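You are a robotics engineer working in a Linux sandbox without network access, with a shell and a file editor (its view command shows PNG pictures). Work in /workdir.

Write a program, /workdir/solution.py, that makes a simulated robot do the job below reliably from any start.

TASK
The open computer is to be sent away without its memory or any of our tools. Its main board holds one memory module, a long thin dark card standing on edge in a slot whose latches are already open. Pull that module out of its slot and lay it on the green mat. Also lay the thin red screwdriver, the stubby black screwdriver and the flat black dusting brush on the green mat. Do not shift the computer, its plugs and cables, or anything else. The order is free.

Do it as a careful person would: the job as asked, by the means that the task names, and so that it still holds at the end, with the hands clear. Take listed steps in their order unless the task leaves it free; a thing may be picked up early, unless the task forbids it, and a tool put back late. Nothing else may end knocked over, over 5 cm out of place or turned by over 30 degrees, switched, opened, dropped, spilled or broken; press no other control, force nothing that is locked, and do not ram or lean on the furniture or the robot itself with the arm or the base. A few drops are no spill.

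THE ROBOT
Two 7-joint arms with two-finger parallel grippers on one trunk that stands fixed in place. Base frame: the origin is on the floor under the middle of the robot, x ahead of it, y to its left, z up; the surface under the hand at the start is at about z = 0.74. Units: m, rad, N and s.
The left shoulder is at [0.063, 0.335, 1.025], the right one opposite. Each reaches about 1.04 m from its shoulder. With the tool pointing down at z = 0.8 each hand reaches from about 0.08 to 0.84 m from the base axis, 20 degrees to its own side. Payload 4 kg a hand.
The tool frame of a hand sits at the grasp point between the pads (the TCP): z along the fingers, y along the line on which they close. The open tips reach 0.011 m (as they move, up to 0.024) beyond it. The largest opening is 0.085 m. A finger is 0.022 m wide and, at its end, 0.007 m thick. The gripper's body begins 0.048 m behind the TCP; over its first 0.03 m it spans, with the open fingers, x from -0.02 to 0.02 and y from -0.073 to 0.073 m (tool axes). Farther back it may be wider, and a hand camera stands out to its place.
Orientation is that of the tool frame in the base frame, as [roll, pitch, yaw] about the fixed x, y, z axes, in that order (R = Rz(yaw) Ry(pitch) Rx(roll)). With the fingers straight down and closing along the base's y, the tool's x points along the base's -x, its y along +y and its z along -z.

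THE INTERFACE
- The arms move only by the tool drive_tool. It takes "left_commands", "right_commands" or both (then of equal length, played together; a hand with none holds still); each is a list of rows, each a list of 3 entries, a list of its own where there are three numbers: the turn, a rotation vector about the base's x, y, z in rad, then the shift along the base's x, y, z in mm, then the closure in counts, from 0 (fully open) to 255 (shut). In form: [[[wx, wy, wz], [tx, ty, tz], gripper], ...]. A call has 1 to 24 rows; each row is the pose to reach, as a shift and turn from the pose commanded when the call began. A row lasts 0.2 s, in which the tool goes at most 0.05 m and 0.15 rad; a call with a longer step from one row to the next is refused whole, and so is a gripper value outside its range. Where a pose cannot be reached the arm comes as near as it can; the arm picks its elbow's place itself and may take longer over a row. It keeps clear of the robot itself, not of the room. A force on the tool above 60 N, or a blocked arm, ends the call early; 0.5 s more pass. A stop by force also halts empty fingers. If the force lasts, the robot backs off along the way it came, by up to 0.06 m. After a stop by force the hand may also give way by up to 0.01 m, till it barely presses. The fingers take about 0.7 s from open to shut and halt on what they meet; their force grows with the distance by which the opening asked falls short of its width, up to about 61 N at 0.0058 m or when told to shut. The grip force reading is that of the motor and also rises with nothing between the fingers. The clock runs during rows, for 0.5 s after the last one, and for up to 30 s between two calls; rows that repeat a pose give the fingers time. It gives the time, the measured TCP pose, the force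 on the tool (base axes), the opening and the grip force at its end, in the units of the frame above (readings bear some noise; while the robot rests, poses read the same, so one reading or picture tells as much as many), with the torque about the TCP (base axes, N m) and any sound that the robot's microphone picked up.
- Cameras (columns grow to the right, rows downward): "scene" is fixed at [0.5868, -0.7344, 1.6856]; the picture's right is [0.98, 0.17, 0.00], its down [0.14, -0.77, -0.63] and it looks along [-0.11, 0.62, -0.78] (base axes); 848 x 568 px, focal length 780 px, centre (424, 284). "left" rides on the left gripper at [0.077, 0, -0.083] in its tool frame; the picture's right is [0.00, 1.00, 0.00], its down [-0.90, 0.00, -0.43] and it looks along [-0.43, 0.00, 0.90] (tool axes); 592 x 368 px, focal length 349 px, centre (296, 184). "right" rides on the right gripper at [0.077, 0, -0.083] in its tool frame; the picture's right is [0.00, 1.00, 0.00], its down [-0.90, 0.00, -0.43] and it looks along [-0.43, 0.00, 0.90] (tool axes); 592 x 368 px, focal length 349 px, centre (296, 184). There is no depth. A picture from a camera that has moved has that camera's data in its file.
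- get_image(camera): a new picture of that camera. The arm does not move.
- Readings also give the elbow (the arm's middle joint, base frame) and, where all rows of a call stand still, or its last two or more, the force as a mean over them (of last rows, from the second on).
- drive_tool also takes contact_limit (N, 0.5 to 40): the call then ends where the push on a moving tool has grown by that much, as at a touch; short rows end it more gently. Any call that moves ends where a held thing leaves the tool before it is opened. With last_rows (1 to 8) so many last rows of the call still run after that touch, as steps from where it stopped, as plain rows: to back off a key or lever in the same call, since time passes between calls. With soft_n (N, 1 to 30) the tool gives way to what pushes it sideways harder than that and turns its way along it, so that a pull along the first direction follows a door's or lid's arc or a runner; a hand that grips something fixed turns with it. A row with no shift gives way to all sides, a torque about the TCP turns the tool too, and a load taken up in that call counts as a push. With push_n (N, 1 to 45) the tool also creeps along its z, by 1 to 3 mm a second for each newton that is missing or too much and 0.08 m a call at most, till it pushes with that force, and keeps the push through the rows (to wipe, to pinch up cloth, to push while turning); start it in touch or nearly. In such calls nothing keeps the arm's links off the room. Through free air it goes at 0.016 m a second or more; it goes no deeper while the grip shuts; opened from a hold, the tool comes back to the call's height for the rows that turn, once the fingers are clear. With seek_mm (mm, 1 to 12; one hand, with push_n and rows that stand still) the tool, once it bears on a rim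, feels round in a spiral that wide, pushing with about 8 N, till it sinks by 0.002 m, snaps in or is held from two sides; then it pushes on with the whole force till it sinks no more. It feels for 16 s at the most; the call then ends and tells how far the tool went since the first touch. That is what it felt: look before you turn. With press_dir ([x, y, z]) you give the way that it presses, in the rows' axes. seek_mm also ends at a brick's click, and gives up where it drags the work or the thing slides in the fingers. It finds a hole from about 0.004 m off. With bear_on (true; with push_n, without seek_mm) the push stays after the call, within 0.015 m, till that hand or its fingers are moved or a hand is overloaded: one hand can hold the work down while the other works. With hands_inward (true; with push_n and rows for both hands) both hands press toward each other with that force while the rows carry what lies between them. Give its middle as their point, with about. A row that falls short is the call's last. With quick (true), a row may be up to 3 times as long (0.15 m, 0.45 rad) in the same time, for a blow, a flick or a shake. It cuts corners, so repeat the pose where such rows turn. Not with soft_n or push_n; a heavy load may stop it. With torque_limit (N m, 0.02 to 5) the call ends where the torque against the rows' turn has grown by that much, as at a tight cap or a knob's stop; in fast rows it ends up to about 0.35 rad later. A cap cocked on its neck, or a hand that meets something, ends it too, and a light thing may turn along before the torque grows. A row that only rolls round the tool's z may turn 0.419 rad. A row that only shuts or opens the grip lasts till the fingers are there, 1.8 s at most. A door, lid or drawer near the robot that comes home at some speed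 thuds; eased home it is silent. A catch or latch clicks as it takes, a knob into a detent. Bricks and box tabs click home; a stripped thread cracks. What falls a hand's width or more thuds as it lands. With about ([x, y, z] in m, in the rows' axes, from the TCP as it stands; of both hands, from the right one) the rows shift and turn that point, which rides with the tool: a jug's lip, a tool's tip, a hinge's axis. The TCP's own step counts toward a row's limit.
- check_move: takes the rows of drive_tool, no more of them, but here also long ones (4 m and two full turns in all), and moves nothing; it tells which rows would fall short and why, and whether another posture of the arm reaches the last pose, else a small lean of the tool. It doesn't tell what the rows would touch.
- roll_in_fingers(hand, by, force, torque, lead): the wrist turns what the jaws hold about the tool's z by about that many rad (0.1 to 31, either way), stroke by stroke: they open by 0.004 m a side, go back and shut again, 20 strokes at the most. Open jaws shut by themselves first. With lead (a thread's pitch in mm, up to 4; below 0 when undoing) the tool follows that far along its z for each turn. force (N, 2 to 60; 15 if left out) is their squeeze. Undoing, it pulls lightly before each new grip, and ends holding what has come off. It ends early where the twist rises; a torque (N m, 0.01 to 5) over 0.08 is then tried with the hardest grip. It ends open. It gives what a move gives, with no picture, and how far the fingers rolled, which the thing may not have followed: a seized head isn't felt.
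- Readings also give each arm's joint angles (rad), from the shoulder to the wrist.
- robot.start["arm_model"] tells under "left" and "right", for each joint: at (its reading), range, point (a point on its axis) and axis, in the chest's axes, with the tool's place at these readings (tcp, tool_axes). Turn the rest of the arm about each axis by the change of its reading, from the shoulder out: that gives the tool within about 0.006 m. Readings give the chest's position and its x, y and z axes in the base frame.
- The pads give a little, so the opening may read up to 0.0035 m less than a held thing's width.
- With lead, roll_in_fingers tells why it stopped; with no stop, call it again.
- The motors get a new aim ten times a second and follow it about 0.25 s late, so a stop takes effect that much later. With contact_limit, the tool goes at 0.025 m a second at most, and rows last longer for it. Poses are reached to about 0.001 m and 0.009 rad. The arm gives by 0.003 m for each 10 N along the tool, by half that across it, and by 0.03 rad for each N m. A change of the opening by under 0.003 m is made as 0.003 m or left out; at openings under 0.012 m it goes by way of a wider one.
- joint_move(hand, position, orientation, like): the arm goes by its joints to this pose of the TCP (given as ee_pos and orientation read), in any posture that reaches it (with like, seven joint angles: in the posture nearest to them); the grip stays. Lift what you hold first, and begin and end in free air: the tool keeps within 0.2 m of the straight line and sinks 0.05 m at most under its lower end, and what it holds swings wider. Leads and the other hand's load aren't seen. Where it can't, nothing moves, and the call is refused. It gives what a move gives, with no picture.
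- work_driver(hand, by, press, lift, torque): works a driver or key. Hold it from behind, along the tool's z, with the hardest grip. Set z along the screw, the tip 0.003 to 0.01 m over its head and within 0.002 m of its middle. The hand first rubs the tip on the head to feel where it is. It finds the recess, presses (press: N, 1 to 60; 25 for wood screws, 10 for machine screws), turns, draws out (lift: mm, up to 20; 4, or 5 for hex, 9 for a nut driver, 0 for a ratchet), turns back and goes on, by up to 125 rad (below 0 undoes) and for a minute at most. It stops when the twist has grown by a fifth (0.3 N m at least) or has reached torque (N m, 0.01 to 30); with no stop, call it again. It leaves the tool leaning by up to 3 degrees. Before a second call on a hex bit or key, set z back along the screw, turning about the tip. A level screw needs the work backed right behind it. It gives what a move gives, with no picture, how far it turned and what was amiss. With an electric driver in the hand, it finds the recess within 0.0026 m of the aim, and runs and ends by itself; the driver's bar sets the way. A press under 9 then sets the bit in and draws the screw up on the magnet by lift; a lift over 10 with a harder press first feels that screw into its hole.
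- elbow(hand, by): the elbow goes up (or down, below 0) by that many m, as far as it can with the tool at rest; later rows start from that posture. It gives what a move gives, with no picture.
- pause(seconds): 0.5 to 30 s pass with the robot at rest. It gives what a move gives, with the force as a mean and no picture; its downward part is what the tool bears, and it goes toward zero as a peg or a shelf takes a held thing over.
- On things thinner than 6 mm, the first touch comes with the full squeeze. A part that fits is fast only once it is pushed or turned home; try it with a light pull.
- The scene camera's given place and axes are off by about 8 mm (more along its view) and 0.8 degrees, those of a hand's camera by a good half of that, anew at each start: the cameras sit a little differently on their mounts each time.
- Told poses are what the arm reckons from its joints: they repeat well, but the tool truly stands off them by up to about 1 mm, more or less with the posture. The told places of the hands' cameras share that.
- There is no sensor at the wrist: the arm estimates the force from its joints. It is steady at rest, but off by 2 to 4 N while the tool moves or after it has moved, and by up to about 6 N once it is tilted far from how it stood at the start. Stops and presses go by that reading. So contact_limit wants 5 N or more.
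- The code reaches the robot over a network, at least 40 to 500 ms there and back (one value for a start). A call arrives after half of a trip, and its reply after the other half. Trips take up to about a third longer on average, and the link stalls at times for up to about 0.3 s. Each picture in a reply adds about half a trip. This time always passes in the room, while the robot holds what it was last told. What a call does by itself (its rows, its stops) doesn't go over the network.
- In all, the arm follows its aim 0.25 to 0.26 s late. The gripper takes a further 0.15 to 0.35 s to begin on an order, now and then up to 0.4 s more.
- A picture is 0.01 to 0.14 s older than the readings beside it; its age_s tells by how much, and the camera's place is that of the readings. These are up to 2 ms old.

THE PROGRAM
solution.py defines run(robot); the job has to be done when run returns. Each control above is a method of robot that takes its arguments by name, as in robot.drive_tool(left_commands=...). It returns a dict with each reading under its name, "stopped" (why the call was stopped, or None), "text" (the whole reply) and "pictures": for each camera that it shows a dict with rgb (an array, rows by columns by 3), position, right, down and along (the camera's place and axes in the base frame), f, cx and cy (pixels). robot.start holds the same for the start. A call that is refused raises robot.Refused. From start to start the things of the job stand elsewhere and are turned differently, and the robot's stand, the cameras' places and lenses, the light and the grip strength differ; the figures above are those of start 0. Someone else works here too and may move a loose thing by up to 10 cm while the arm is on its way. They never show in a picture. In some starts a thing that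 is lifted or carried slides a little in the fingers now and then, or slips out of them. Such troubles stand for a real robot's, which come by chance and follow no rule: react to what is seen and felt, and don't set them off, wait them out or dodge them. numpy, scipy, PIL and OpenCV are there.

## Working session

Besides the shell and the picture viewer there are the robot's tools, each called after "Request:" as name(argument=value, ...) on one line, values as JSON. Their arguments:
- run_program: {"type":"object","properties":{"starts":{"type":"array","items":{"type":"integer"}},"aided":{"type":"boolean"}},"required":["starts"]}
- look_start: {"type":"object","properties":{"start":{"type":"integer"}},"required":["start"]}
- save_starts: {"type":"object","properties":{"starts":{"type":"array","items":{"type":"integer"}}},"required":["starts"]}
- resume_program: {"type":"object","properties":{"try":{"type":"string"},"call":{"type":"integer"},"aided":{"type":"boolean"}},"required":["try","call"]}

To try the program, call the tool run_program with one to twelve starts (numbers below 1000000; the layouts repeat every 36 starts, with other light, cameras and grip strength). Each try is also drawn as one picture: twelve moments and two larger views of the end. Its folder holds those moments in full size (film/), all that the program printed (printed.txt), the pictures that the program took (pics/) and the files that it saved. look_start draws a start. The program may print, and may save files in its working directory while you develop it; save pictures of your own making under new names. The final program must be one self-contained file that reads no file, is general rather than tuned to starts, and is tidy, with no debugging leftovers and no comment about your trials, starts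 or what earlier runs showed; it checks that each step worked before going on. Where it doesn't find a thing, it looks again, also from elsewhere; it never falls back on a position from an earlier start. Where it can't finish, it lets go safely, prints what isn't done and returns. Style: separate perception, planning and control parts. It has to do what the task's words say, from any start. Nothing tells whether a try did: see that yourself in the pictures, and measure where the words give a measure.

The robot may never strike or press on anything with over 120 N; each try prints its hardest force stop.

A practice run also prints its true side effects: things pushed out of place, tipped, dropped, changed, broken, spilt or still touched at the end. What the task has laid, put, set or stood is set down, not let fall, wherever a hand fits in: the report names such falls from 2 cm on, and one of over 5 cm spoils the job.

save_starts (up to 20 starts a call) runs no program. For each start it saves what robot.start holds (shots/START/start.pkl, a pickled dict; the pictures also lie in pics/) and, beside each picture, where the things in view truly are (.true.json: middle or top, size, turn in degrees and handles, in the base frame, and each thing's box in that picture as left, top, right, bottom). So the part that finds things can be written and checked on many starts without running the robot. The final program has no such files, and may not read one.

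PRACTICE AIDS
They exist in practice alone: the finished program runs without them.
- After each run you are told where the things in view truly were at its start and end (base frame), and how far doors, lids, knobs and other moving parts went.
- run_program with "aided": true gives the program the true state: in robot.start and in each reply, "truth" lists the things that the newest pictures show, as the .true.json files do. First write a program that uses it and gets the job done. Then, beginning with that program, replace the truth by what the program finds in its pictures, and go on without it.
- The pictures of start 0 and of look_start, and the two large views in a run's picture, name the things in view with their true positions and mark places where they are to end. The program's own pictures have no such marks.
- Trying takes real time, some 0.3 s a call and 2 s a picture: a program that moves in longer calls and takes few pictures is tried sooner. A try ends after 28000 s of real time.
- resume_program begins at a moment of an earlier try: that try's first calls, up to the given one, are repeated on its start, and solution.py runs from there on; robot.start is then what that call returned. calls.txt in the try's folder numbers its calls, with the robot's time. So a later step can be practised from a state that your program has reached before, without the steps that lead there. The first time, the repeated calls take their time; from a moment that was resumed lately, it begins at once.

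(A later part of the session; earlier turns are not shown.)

View /workdir/dev/a.png

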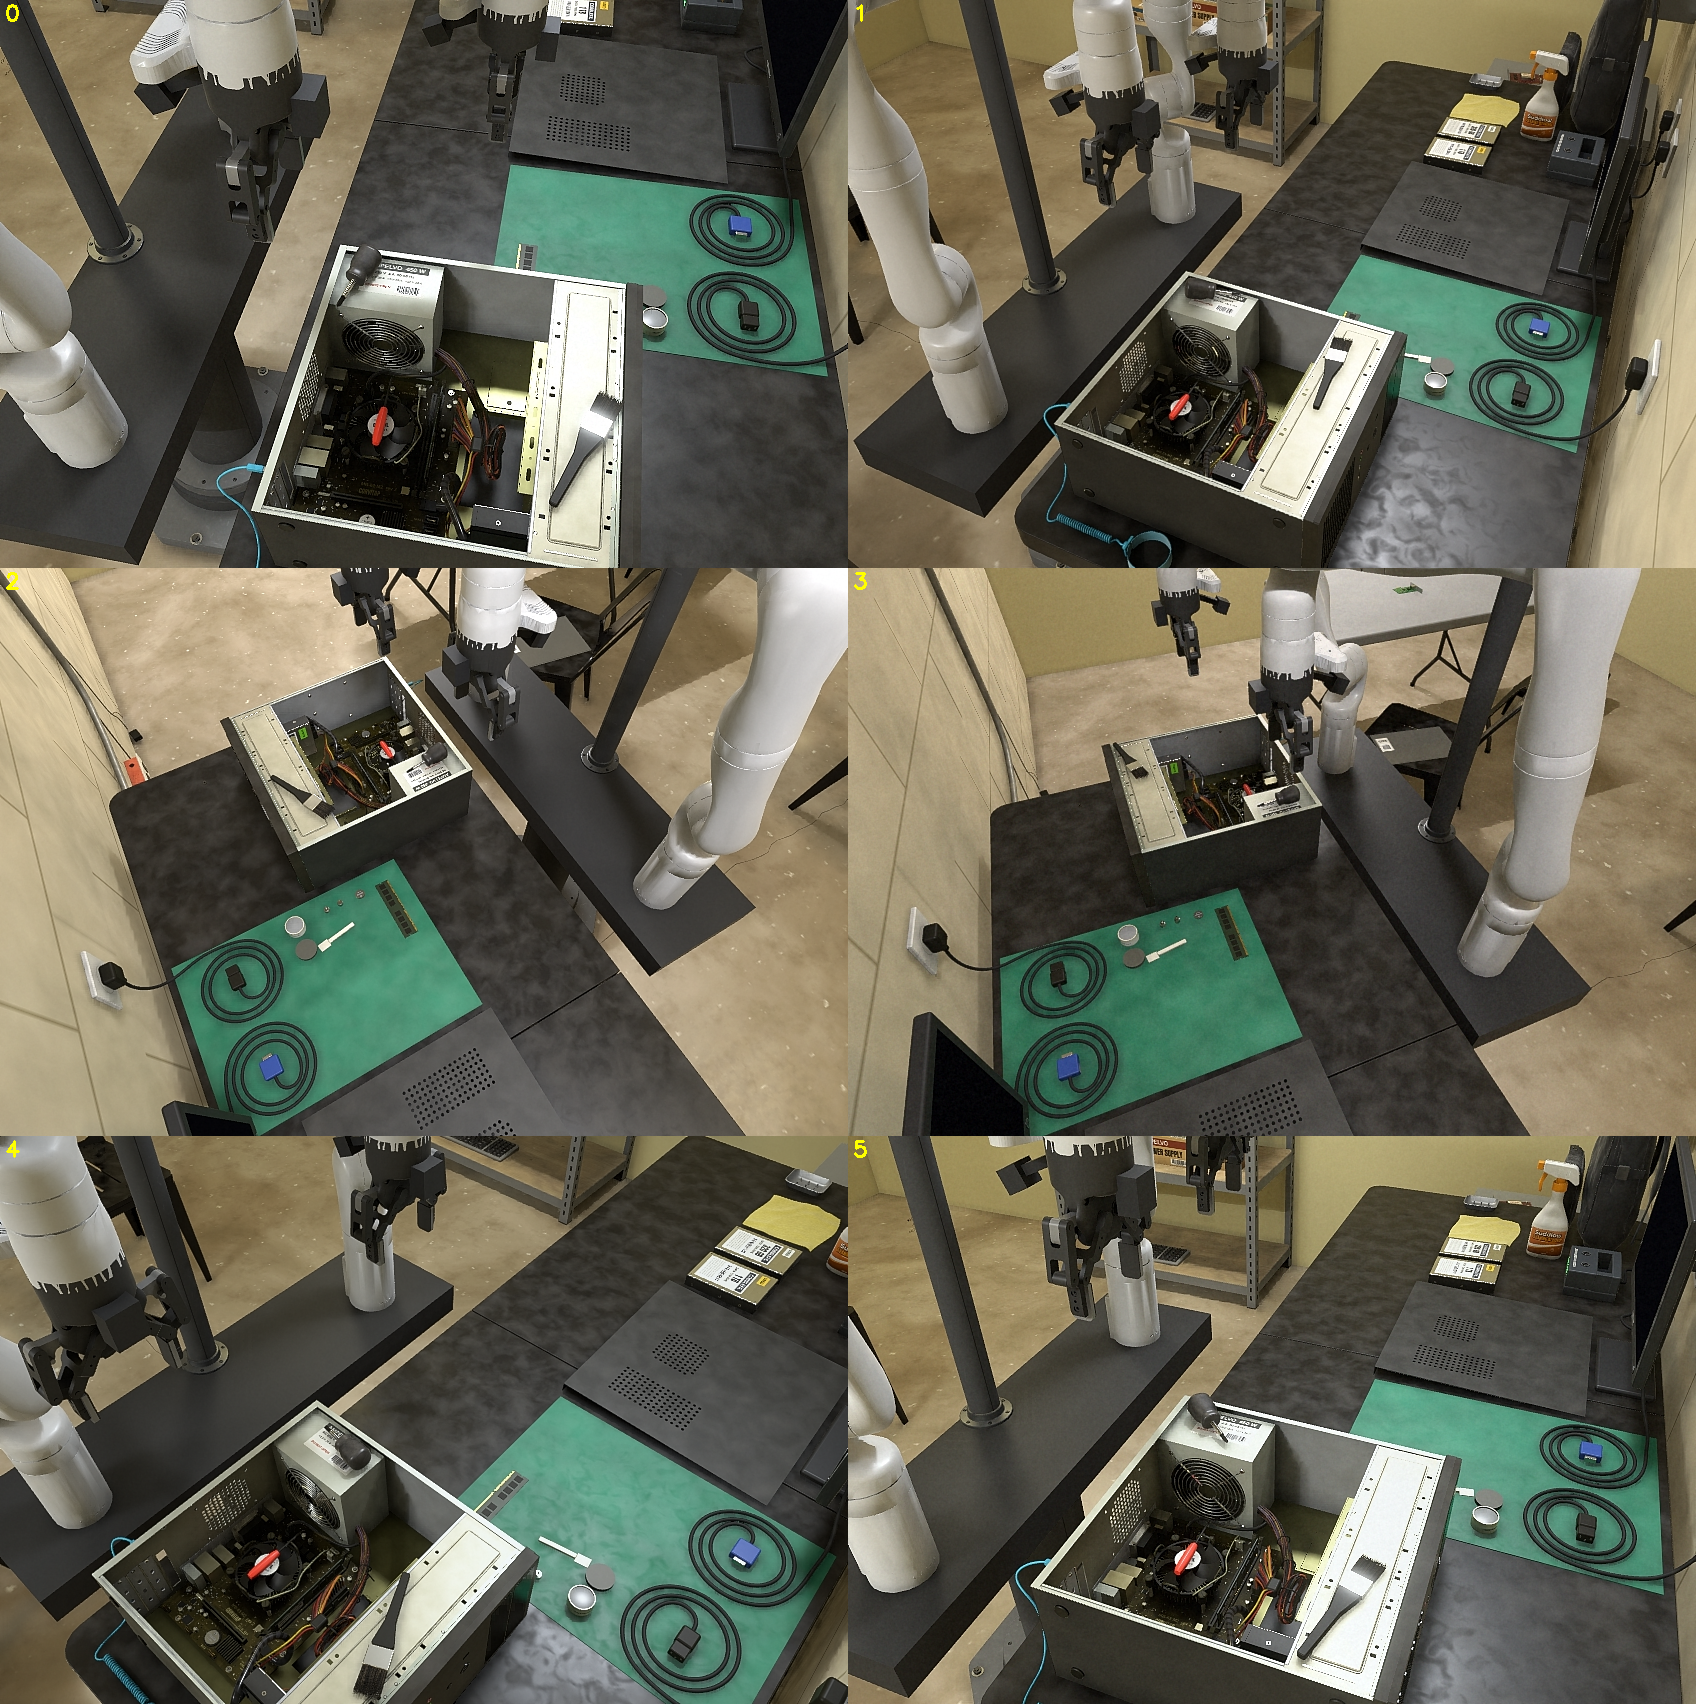

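View /workdir/dev/b.png

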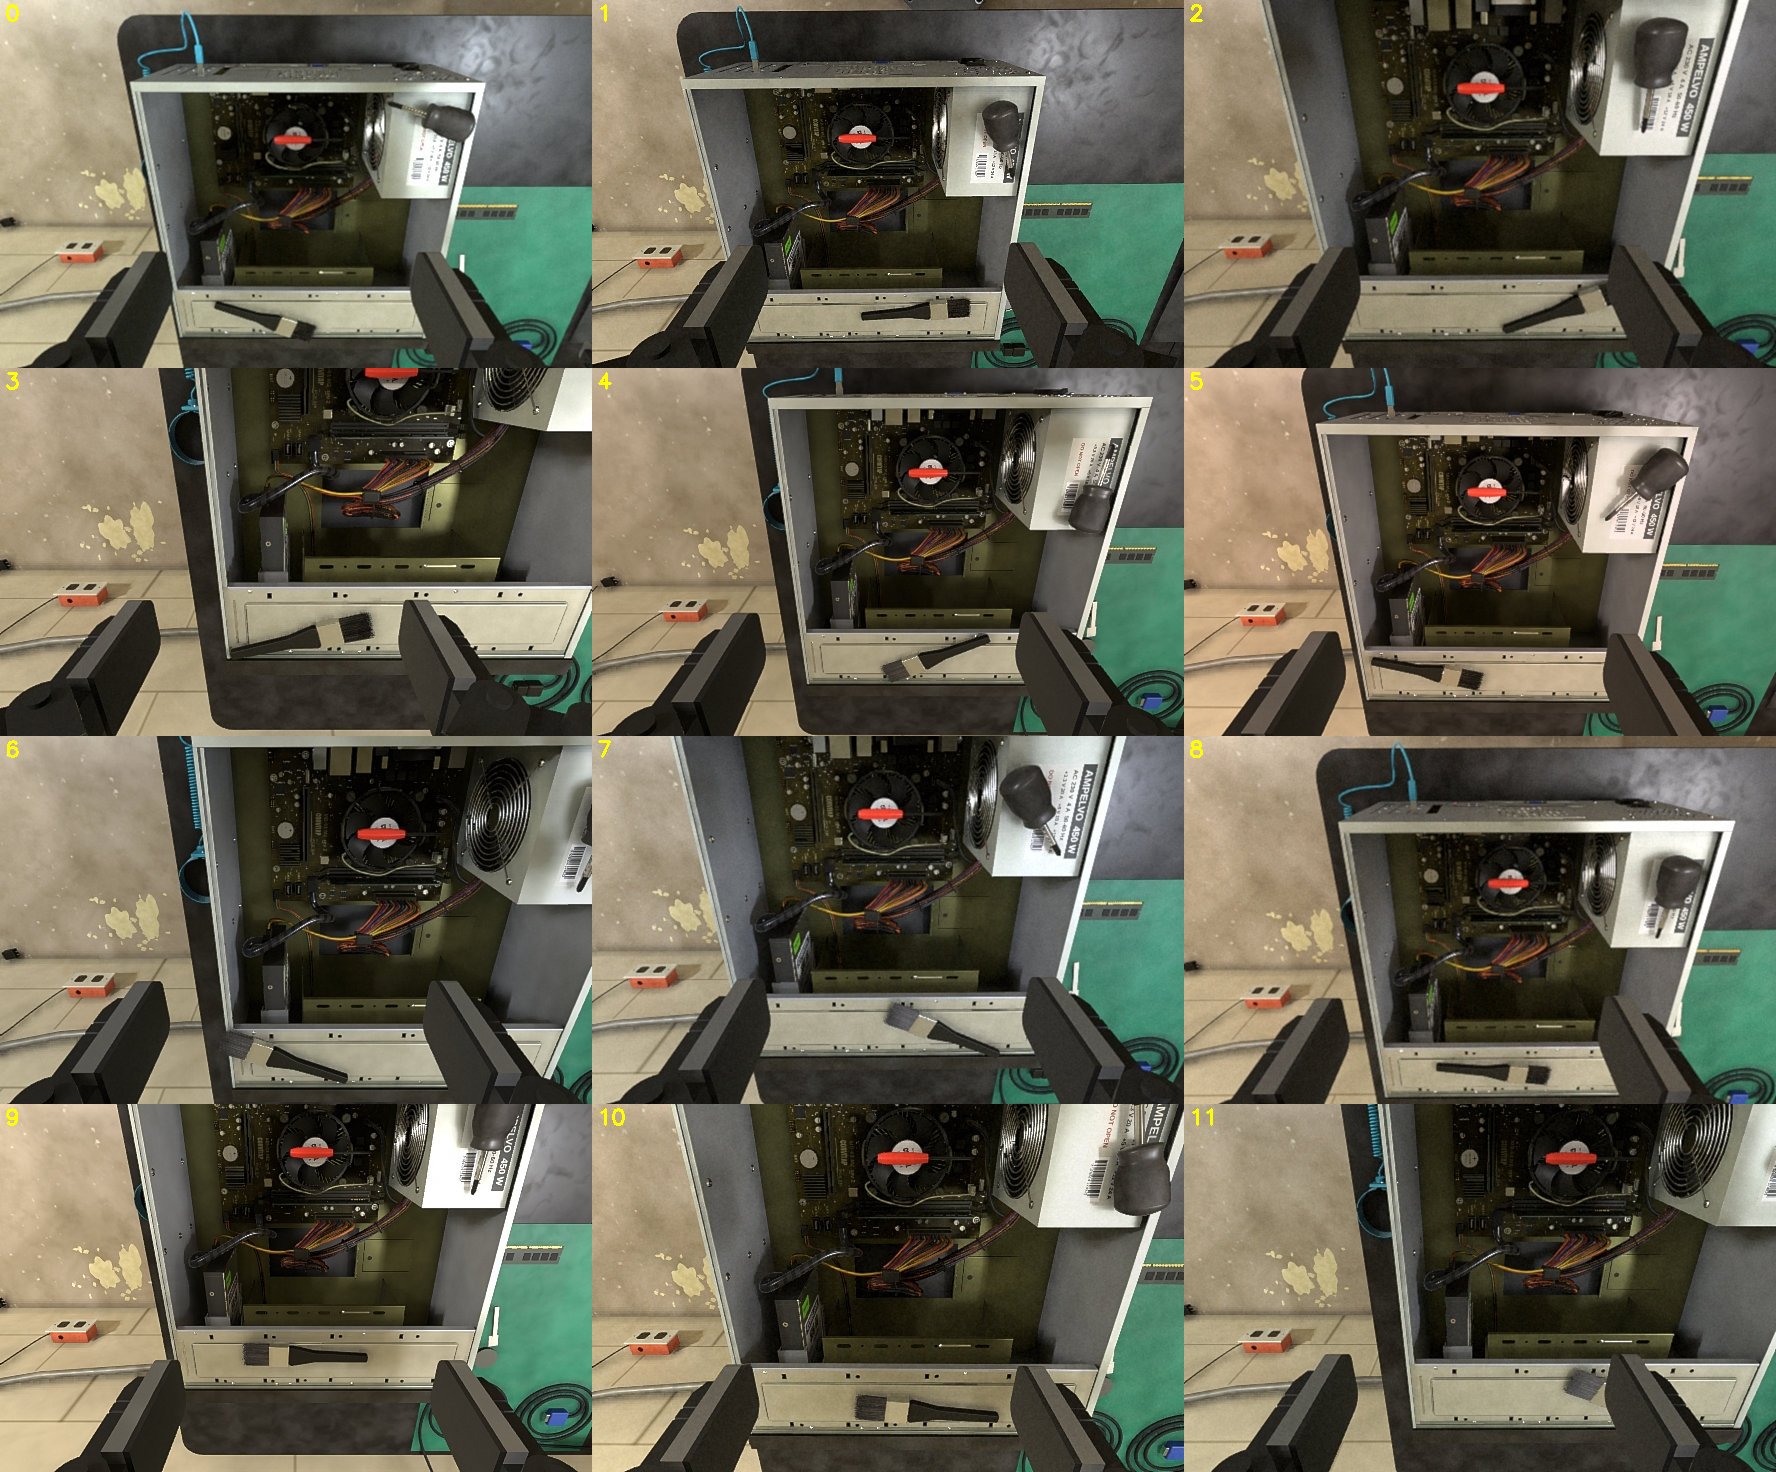

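View /workdir/dev/c.png

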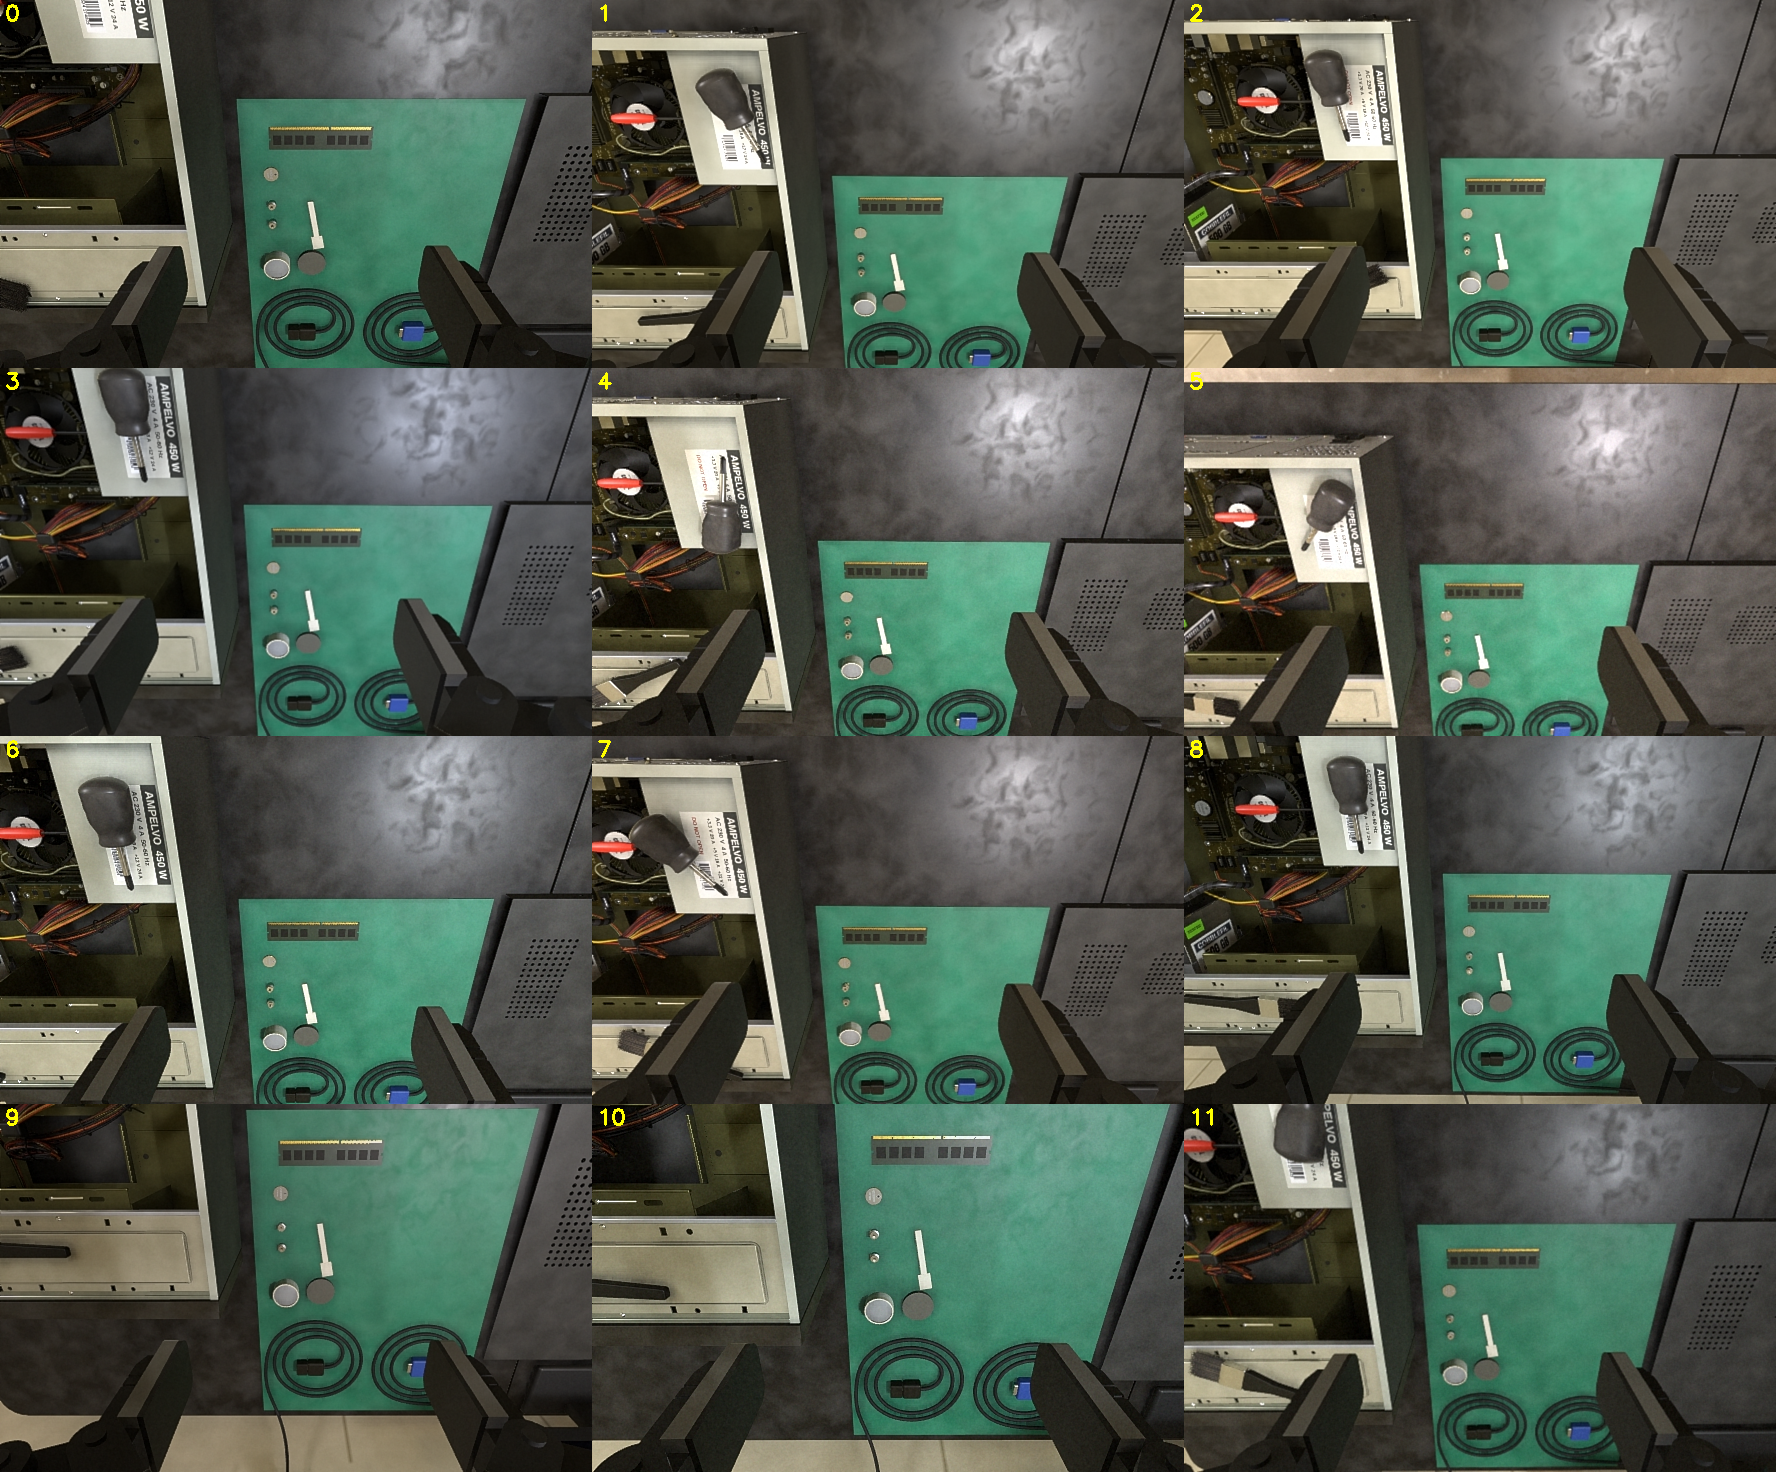

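```bash
cd /workdir; cat > dev/hand.py <<'E'
import pickle,cv2,numpy as np
from scipy.spatial.transform import Rotation as Ro
out=[]
for s,h in [(0,'right'),(5,'right'),(4,'right'),(3,'left'),(9,'right'),(12,'right')]:
    d=pickle.load(open(f'shots/{s}/start.pkl','rb')); p=d['pictures']['scene']
    R=Ro.from_euler('xyz',d[h+'_orientation']).as_matrix(); t=np.array(d[h+'_ee_pos'])
    def pr(x):
        v=t+R@np.array(x)-p['position']; return np.array([p['cx']+p['f']*v@p['right']/(v@p['along']),p['cy']+p['f']*v@p['down']/(v@p['along'])])
    c=pr([0,0,-0.08]); k=2
    M=np.array([[k,0,280-k*c[0]],[0,k,280-k*c[1]]]); im=cv2.warpAffine(p['rgb'][:,:,::-1],M,(560,560),flags=cv2.INTER_CUBIC)
    im=(255*(im/255.)**0.6).astype(np.uint8)
    for x in np.arange(-0.1,0.101,0.02):
        for z in np.arange(-0.2,0.021,0.02):
            q=M@np.r_[pr([x,0,z]),1]; cv2.circle(im,tuple(q.astype(int)),2 if abs(x)>1e-6 and abs(z)>1e-6 else 3,(0,0,255) if abs(x)>1e-6 and abs(z)>1e-6 else (0,255,0),-1)
    out.append(im)
cv2.imwrite('dev/a.png',np.vstack([np.hstack(out[:3]),np.hstack(out[3:])]))
E
python3 dev/hand.py
```

```text
(no output)
```

View /workdir/dev/a.png

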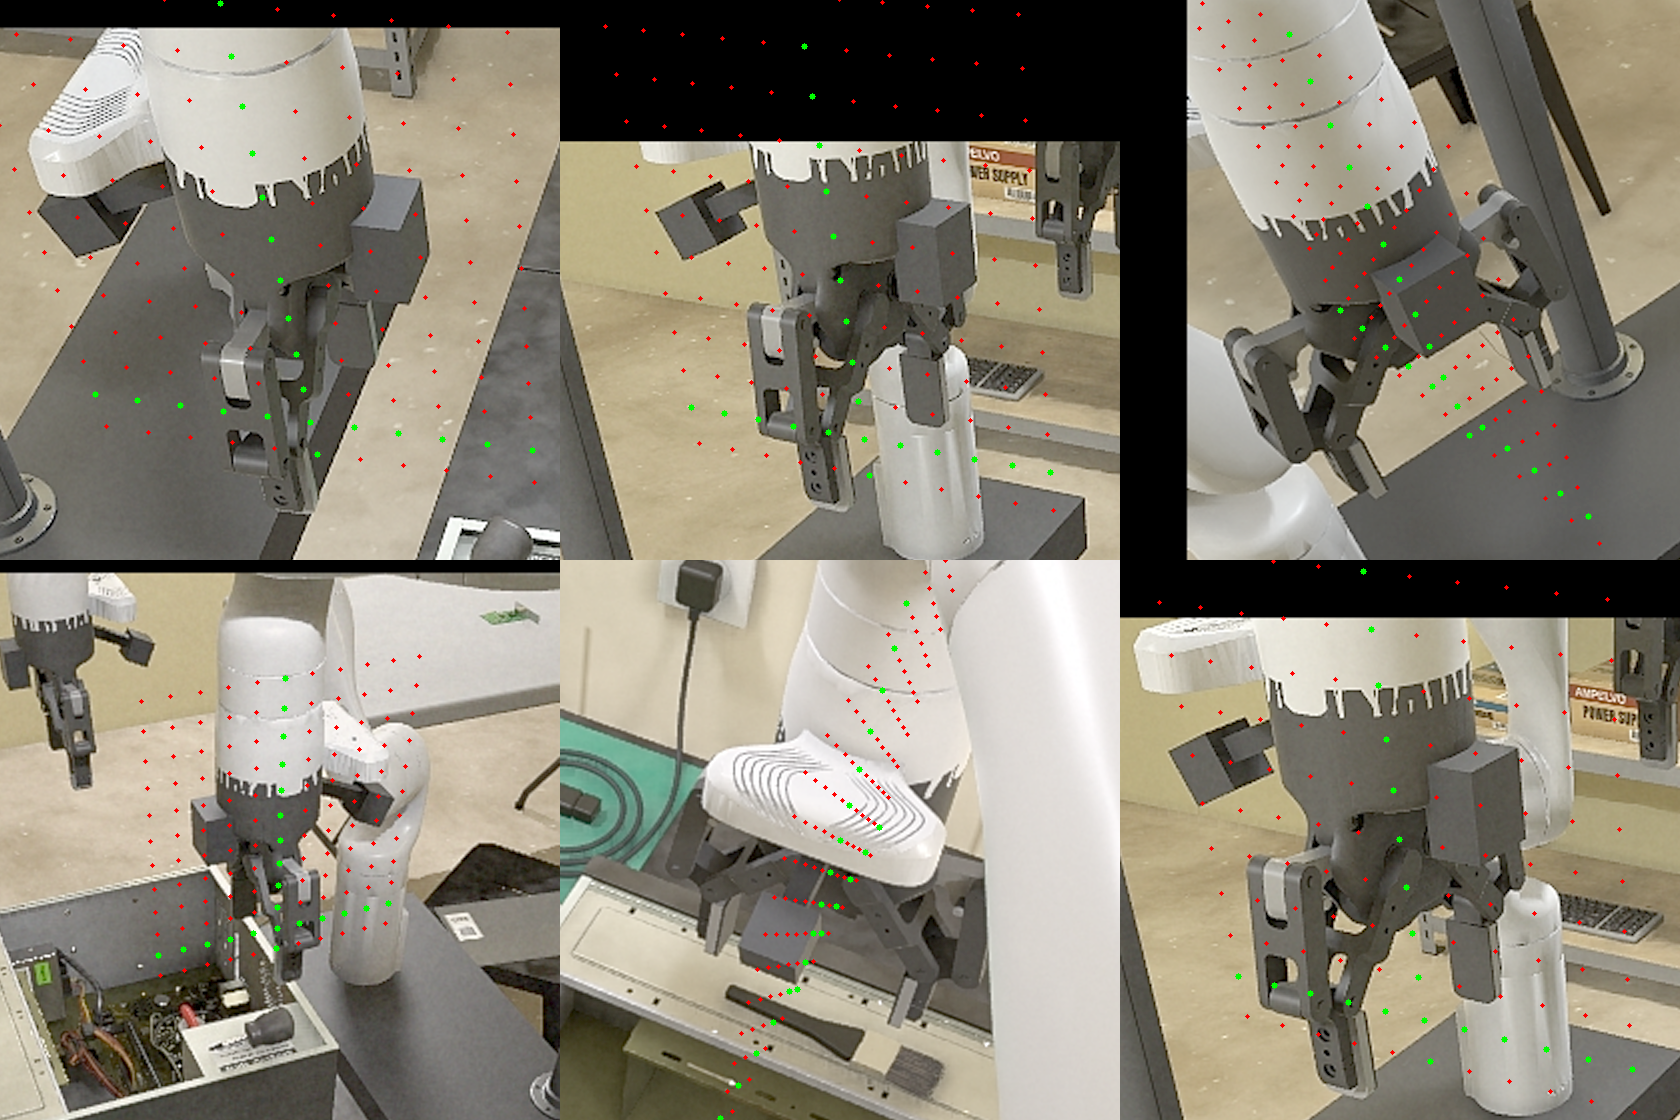

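```bash
cd /workdir; cat > dev/base.py <<'E'
import numpy as np, pickle, time
from scipy.spatial.transform import Rotation as Ro
def Rz(a): return Ro.from_rotvec([0,0,a]).as_matrix()
def down(yaw,pitch=0,roll=0): return Rz(np.radians(yaw))@np.diag([-1.,1,-1])@Ro.from_euler('yx',[pitch,roll],degrees=True).as_matrix()
class A:
    def __init__(s,robot,h):
        s.r=robot; s.h=h; s.last=robot.start; s.g=0; s.pics=[]
    @property
    def p(s): return np.array(s.last[s.h+'_ee_pos'])
    @property
    def R(s): return Ro.from_euler('xyz',s.last[s.h+'_orientation']).as_matrix()
    def show(s,tag=''):
        l=s.last;h=s.h
        print(tag,'t',l['time'],l[h+'_ee_pos'],l[h+'_orientation'],'F',l[h+'_ft_force'],'T',l[h+'_wrist_torque'],'op',l[h+'_opening'],l[h+'_gripper_force'],'q',l[h+'_joint angles'],'el',l[h+'_elbow'],l['stopped'],list(l.get('pictures',{})))
    def rows(s,rows,**k):
        s.last=s.r.drive_tool(**{s.h+'_commands':rows},**k); s.show(); return s.last
    def go(s,p,R=None,g=None,step=0.04,**k):
        if g is not None: s.g=g
        R=s.R if R is None else R
        d=np.array(p)-s.p; w=Ro.from_matrix(R@s.R.T).as_rotvec()
        n=int(max(1,np.ceil(np.linalg.norm(d)/step),np.ceil(np.linalg.norm(w)/0.14)))
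        n=min(n,24)
        return s.rows([[list(w*i/n),list(d*1000*i/n),s.g] for i in range(1,n+1)],**k)
    def grip(s,g):
        s.g=g; return s.rows([[[0,0,0],[0,0,0],g]]*2)
    def jm(s,p,R,like=None):
        k={} if like is None else dict(like=list(like))
        s.last=s.r.joint_move(hand=s.h,position=list(map(float,p)),orientation=list(Ro.from_matrix(R).as_euler('xyz')),**k); s.show('jm')
    def pic(s,cam=None):
        cam=cam or s.h
        r=s.r.get_image(camera=cam); p=dict(r['pictures'][cam]); p['tcp']=s.p; p['R']=s.R; p['cam']=cam; p['truth']=r.get('truth'); p['opening']=s.last[s.h+'_opening']; s.pics.append(p); return r
    def save(s,n): pickle.dump(s.pics,open(n,'wb'))
def truth(r,name):
    t=r['truth']
    if isinstance(t,dict): t=t.get('things',t)
    for x in t:
        if name in x['name']: return x
E
cat dev/base.py > solution.py; cat >> solution.py <<'E'
def run(robot):
    print(type(robot.start['truth']), dir(robot))
    m=np.array(truth(robot.start,'four giga')['centre'])
    a=A(robot,'right'); l=A(robot,'left')
    l.go([0.45,0.25,1.12])
    print(l.last['text']); print(l.last.keys())
    l.pic()
    a.last=l.last
    for p,y,pt in [([-0.05,0,1.12],0,15),([0.03,0.06,1.1],-45,15),([0.0,0.0,1.1],-90,15),([0.03,-0.05,1.1],-135,15),([0.03,0,1.1],-180,15),([0.0,0,1.08],-225,15),([0.0,0,1.08],-270,15),
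        ([0,0,0.96],-270,0),([0,0,0.87],-270,0),([0.03,0,0.87],-270,0),([-0.03,0,0.87],-270,0),([-0.066,-0.02,0.87],-270,0),([-0.066,-0.02,0.99],-270,0),([-0.1,0.15,0.99],-270,0),([0.17,-0.05,0.99],-270,0)]:
        a.go([m[0]+p[0],m[1]+p[1],p[2]],down(y,pt)); r=a.pic()
    print(r['text'],r.keys())
    print(robot.check_move(right_commands=[[[0,0,0],[0,300,0],0],[[0,0,0],[0,600,0],0]]))
    for g in (50,100,150,200,215,225,235,255):
        a.grip(g); a.pic()
    a.save('right.pkl'); l.save('left.pkl')
E
```

```text
(no output)
```

Request:
run_program(starts=[0], aided=true)

```text
start 0: the program ran to its end; ended at 58 s after 49 calls; force stops 0; side effects: none; picture: runs/002_start0/film.png
truly, at the start (base frame, m): four gigabyte memory module middle [0.511, -0.264, 0.773], turned 0.0 degrees; green antistatic mat top [0.71, 0.17, 0.742], turned 0.0 degrees; small red screwdriver middle [0.445, -0.258, 0.807], turned 0.0 degrees; dusting brush middle [0.686, -0.318, 0.909], turned 68.0 degrees; stubby screwdriver middle [0.385, -0.129, 0.911], turned -105.0 degrees; power supply fan middle [0.425, -0.152, 0.822], turned to -0.0 degrees (shut 0.0, open 360.0); eight gigabyte memory module middle [0.6, 0.05, 0.744], turned 2.0 degrees; wrist strap clip middle [0.332, -0.385, 0.86], turned -180.0 degrees; new coin cell middle [0.65, -0.015, 0.744], turned 0.0 degrees; power supply rocker switch middle [0.347, -0.124, 0.806], turned to -11.0 degrees (shut -11.0, open 11.0); thumbscrew middle [0.695, -0.015, 0.751], turned 0.0 degrees; processor power lead middle [0.456, -0.187, 0.784]; yellow and orange power wires middle [0.545, -0.242, 0.81]; upper latch of the outer memory slot middle [0.511, -0.186, 0.768], turned to 28.0 degrees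 (shut 0.0, open 28.0); upper latch of the inner memory slot middle [0.501, -0.186, 0.768], turned to 28.0 degrees (shut 0.0, open 28.0); yellow and black power wires middle [0.545, -0.245, 0.808]
truly, at the end (base frame, m): four gigabyte memory module middle [0.511, -0.264, 0.773], turned 0.0 degrees; green antistatic mat top [0.71, 0.17, 0.742], turned 0.0 degrees; small red screwdriver middle [0.445, -0.258, 0.807], turned 0.0 degrees; dusting brush middle [0.686, -0.318, 0.909], turned 68.0 degrees; stubby screwdriver middle [0.385, -0.129, 0.911], turned -105.0 degrees; computer middle [0.549, -0.263, 0.823], turned 0.0 degrees; fitted hard disk middle [0.65, -0.399, 0.818], turned 179.0 degrees; yellow disk power wires middle [0.557, -0.358, 0.821]; red disk power wires middle [0.56, -0.358, 0.816]; wrapped sata cable middle [0.554, -0.374, 0.816]; red and black power wires middle [0.545, -0.276, 0.803]; red and black power wires middle [0.545, -0.27, 0.804]; red power wires middle [0.544, -0.263, 0.806]; orange power wires middle [0.545, -0.279, 0.801]; grey and black power wires middle [0.544, -0.256, 0.807]; yellow and red power wires middle [0.544, -0.249, 0.808]
truly, parts that move: power supply fan turns from 0 (shut) to 360 (open) degrees: -0 at the start, -0 to -0 on the way, -0 at the end; power supply rocker switch turns from -11 (shut) to 11 (open) degrees: -11 at the start, -11 to -11 on the way, -11 at the end; upper latch of the outer memory slot turns from 0 (shut) to 28 (open) degrees: 28 at the start, 28 to 28 on the way, 28 at the end; upper latch of the inner memory slot turns from 0 (shut) to 28 (open) degrees: 28 at the start, 28 to 28 on the way, 28 at the end; cooler fan turns from 0 (shut) to 360 (open) degrees: -0 at the start, -0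 to -0 on the way, -0 at the end; upper rear twist pin of the cooler turns from 0 (shut) to 90 (open) degrees: 0 at the start, 0 to 0 on the way, 0 at the end; lower rear twist pin of the cooler turns from 0 (shut) to 90 (open) degrees: 0 at the start, 0 to 0 on the way, 0 at the end; upper front twist pin of the cooler turns from 0 (shut) to 90 (open) degrees: -0 at the start, -0 to -0 on the way, -0 at the end
rs': [[0.537, -0.255, 0.783], [0.536, -0.256, 0.797], [0.562, -0.295, 0.819], [0.562, -0.295, 0.819]], 'top_z': 0.82}, {'name': 'red power wires', 'centre': [0.544, -0.263, 0.806], 'corners': [[0.537, -0.246, 0.776], [0.536, -0.247, 0.796], [0.562, -0.292, 0.82], [0.562, -0.292, 0.82]], 'top_z': 0.82}, {'name': 'orange power wires', 'centre': [0.545, -0.279, 0.801], 'corners': [[0.537, -0.267, 0.783], [0.537, -0.267, 0.791], [0.562, -0.299, 0.814], [0.562, -0.299, 0.814]], 'top_z': 0.815}, {'name': 'grey and black power wires', 'centre': [0.544, -0.256, 0.807], 'corners': [[0.537, -0.238, 0.776], [0.536, -0.238, 0.796], [0.563, -0.288, 0.821], [0.563, -0.288, 0.821]], 'top_z': 0.821}, {'name': 'yellow and red power wires', 'centre': [0.544, -0.249, 0.808], 'corners': [[0.537, -0.229, 0.776], [0.536, -0.229, 0.798], [0.563, -0.285, 0.822], [0.563, -0.285, 0.822]], 'top_z': 0.822}], 'pictures': {}}
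 t 42.0 [0.681, -0.314, 0.99] [-3.138, 0.0, -1.569] F [-0.1, -0.6, -0.1] T [0.13, -0.11, 0.05] op 0.0685 0.1 q [2.845, -0.916, 2.276, 0.826, 0.651, 1.602, -1.868] el [0.381, -0.4111, 1.2849] None []
 t 44.4 [0.681, -0.3139, 0.99] [-3.138, 0.0, -1.569] F [-0.3, -0.5, -0.1] T [0.12, -0.11, 0.04] op 0.0525 0.1 q [2.845, -0.916, 2.276, 0.826, 0.651, 1.602, -1.868] el [0.381, -0.4111, 1.2849] None []
 t 46.6 [0.681, -0.314, 0.99] [-3.138, 0.0, -1.569] F [-0.3, -0.5, -0.2] T [0.13, -0.13, 0.02] op 0.0352 0.0 q [2.845, -0.916, 2.276, 0.826, 0.651, 1.602, -1.868] el [0.381, -0.4111, 1.2849] None []
 t 48.7 [0.681, -0.314, 0.99] [-3.138, 0.0, -1.569] F [-0.2, -0.5, -0.2] T [0.11, -0.11, 0.05] op 0.0179 0.1 q [2.845, -0.916, 2.276, 0.826, 0.651, 1.602, -1.868] el [0.381, -0.4111, 1.2849] None []
 t 50.9 [0.681, -0.314, 0.99] [-3.138, 0.0, -1.569] F [-0.2, -0.5, -0.1] T [0.11, -0.12, 0.05] op 0.0131 0.0 q [2.845, -0.916, 2.276, 0.826, 0.651, 1.602, -1.868] el [0.381, -0.4111, 1.2849] None []
 t 52.6 [0.681, -0.314, 0.99] [-3.138, 0.0, -1.569] F [-0.2, -0.5, -0.1] T [0.12, -0.1, 0.04] op 0.0099 0.1 q [2.845, -0.916, 2.276, 0.826, 0.651, 1.602, -1.868] el [0.381, -0.4111, 1.2849] None []
 t 54.9 [0.681, -0.314, 0.99] [-3.138, 0.0, -1.569] F [-0.3, -0.5, -0.2] T [0.12, -0.13, 0.06] op 0.0061 0.1 q [2.845, -0.916, 2.276, 0.826, 0.651, 1.602, -1.868] el [0.381, -0.4111, 1.2849] None []
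 t 57.0 [0.681, -0.3139, 0.99] [-3.138, 0.0, -1.569] F [-0.2, -0.6, -0.2] T [0.13, -0.1, 0.05] op 0.0 46.5 q [2.845, -0.916, 2.276, 0.826, 0.651, 1.602, -1.868] el [0.381, -0.4111, 1.2849] None []
```

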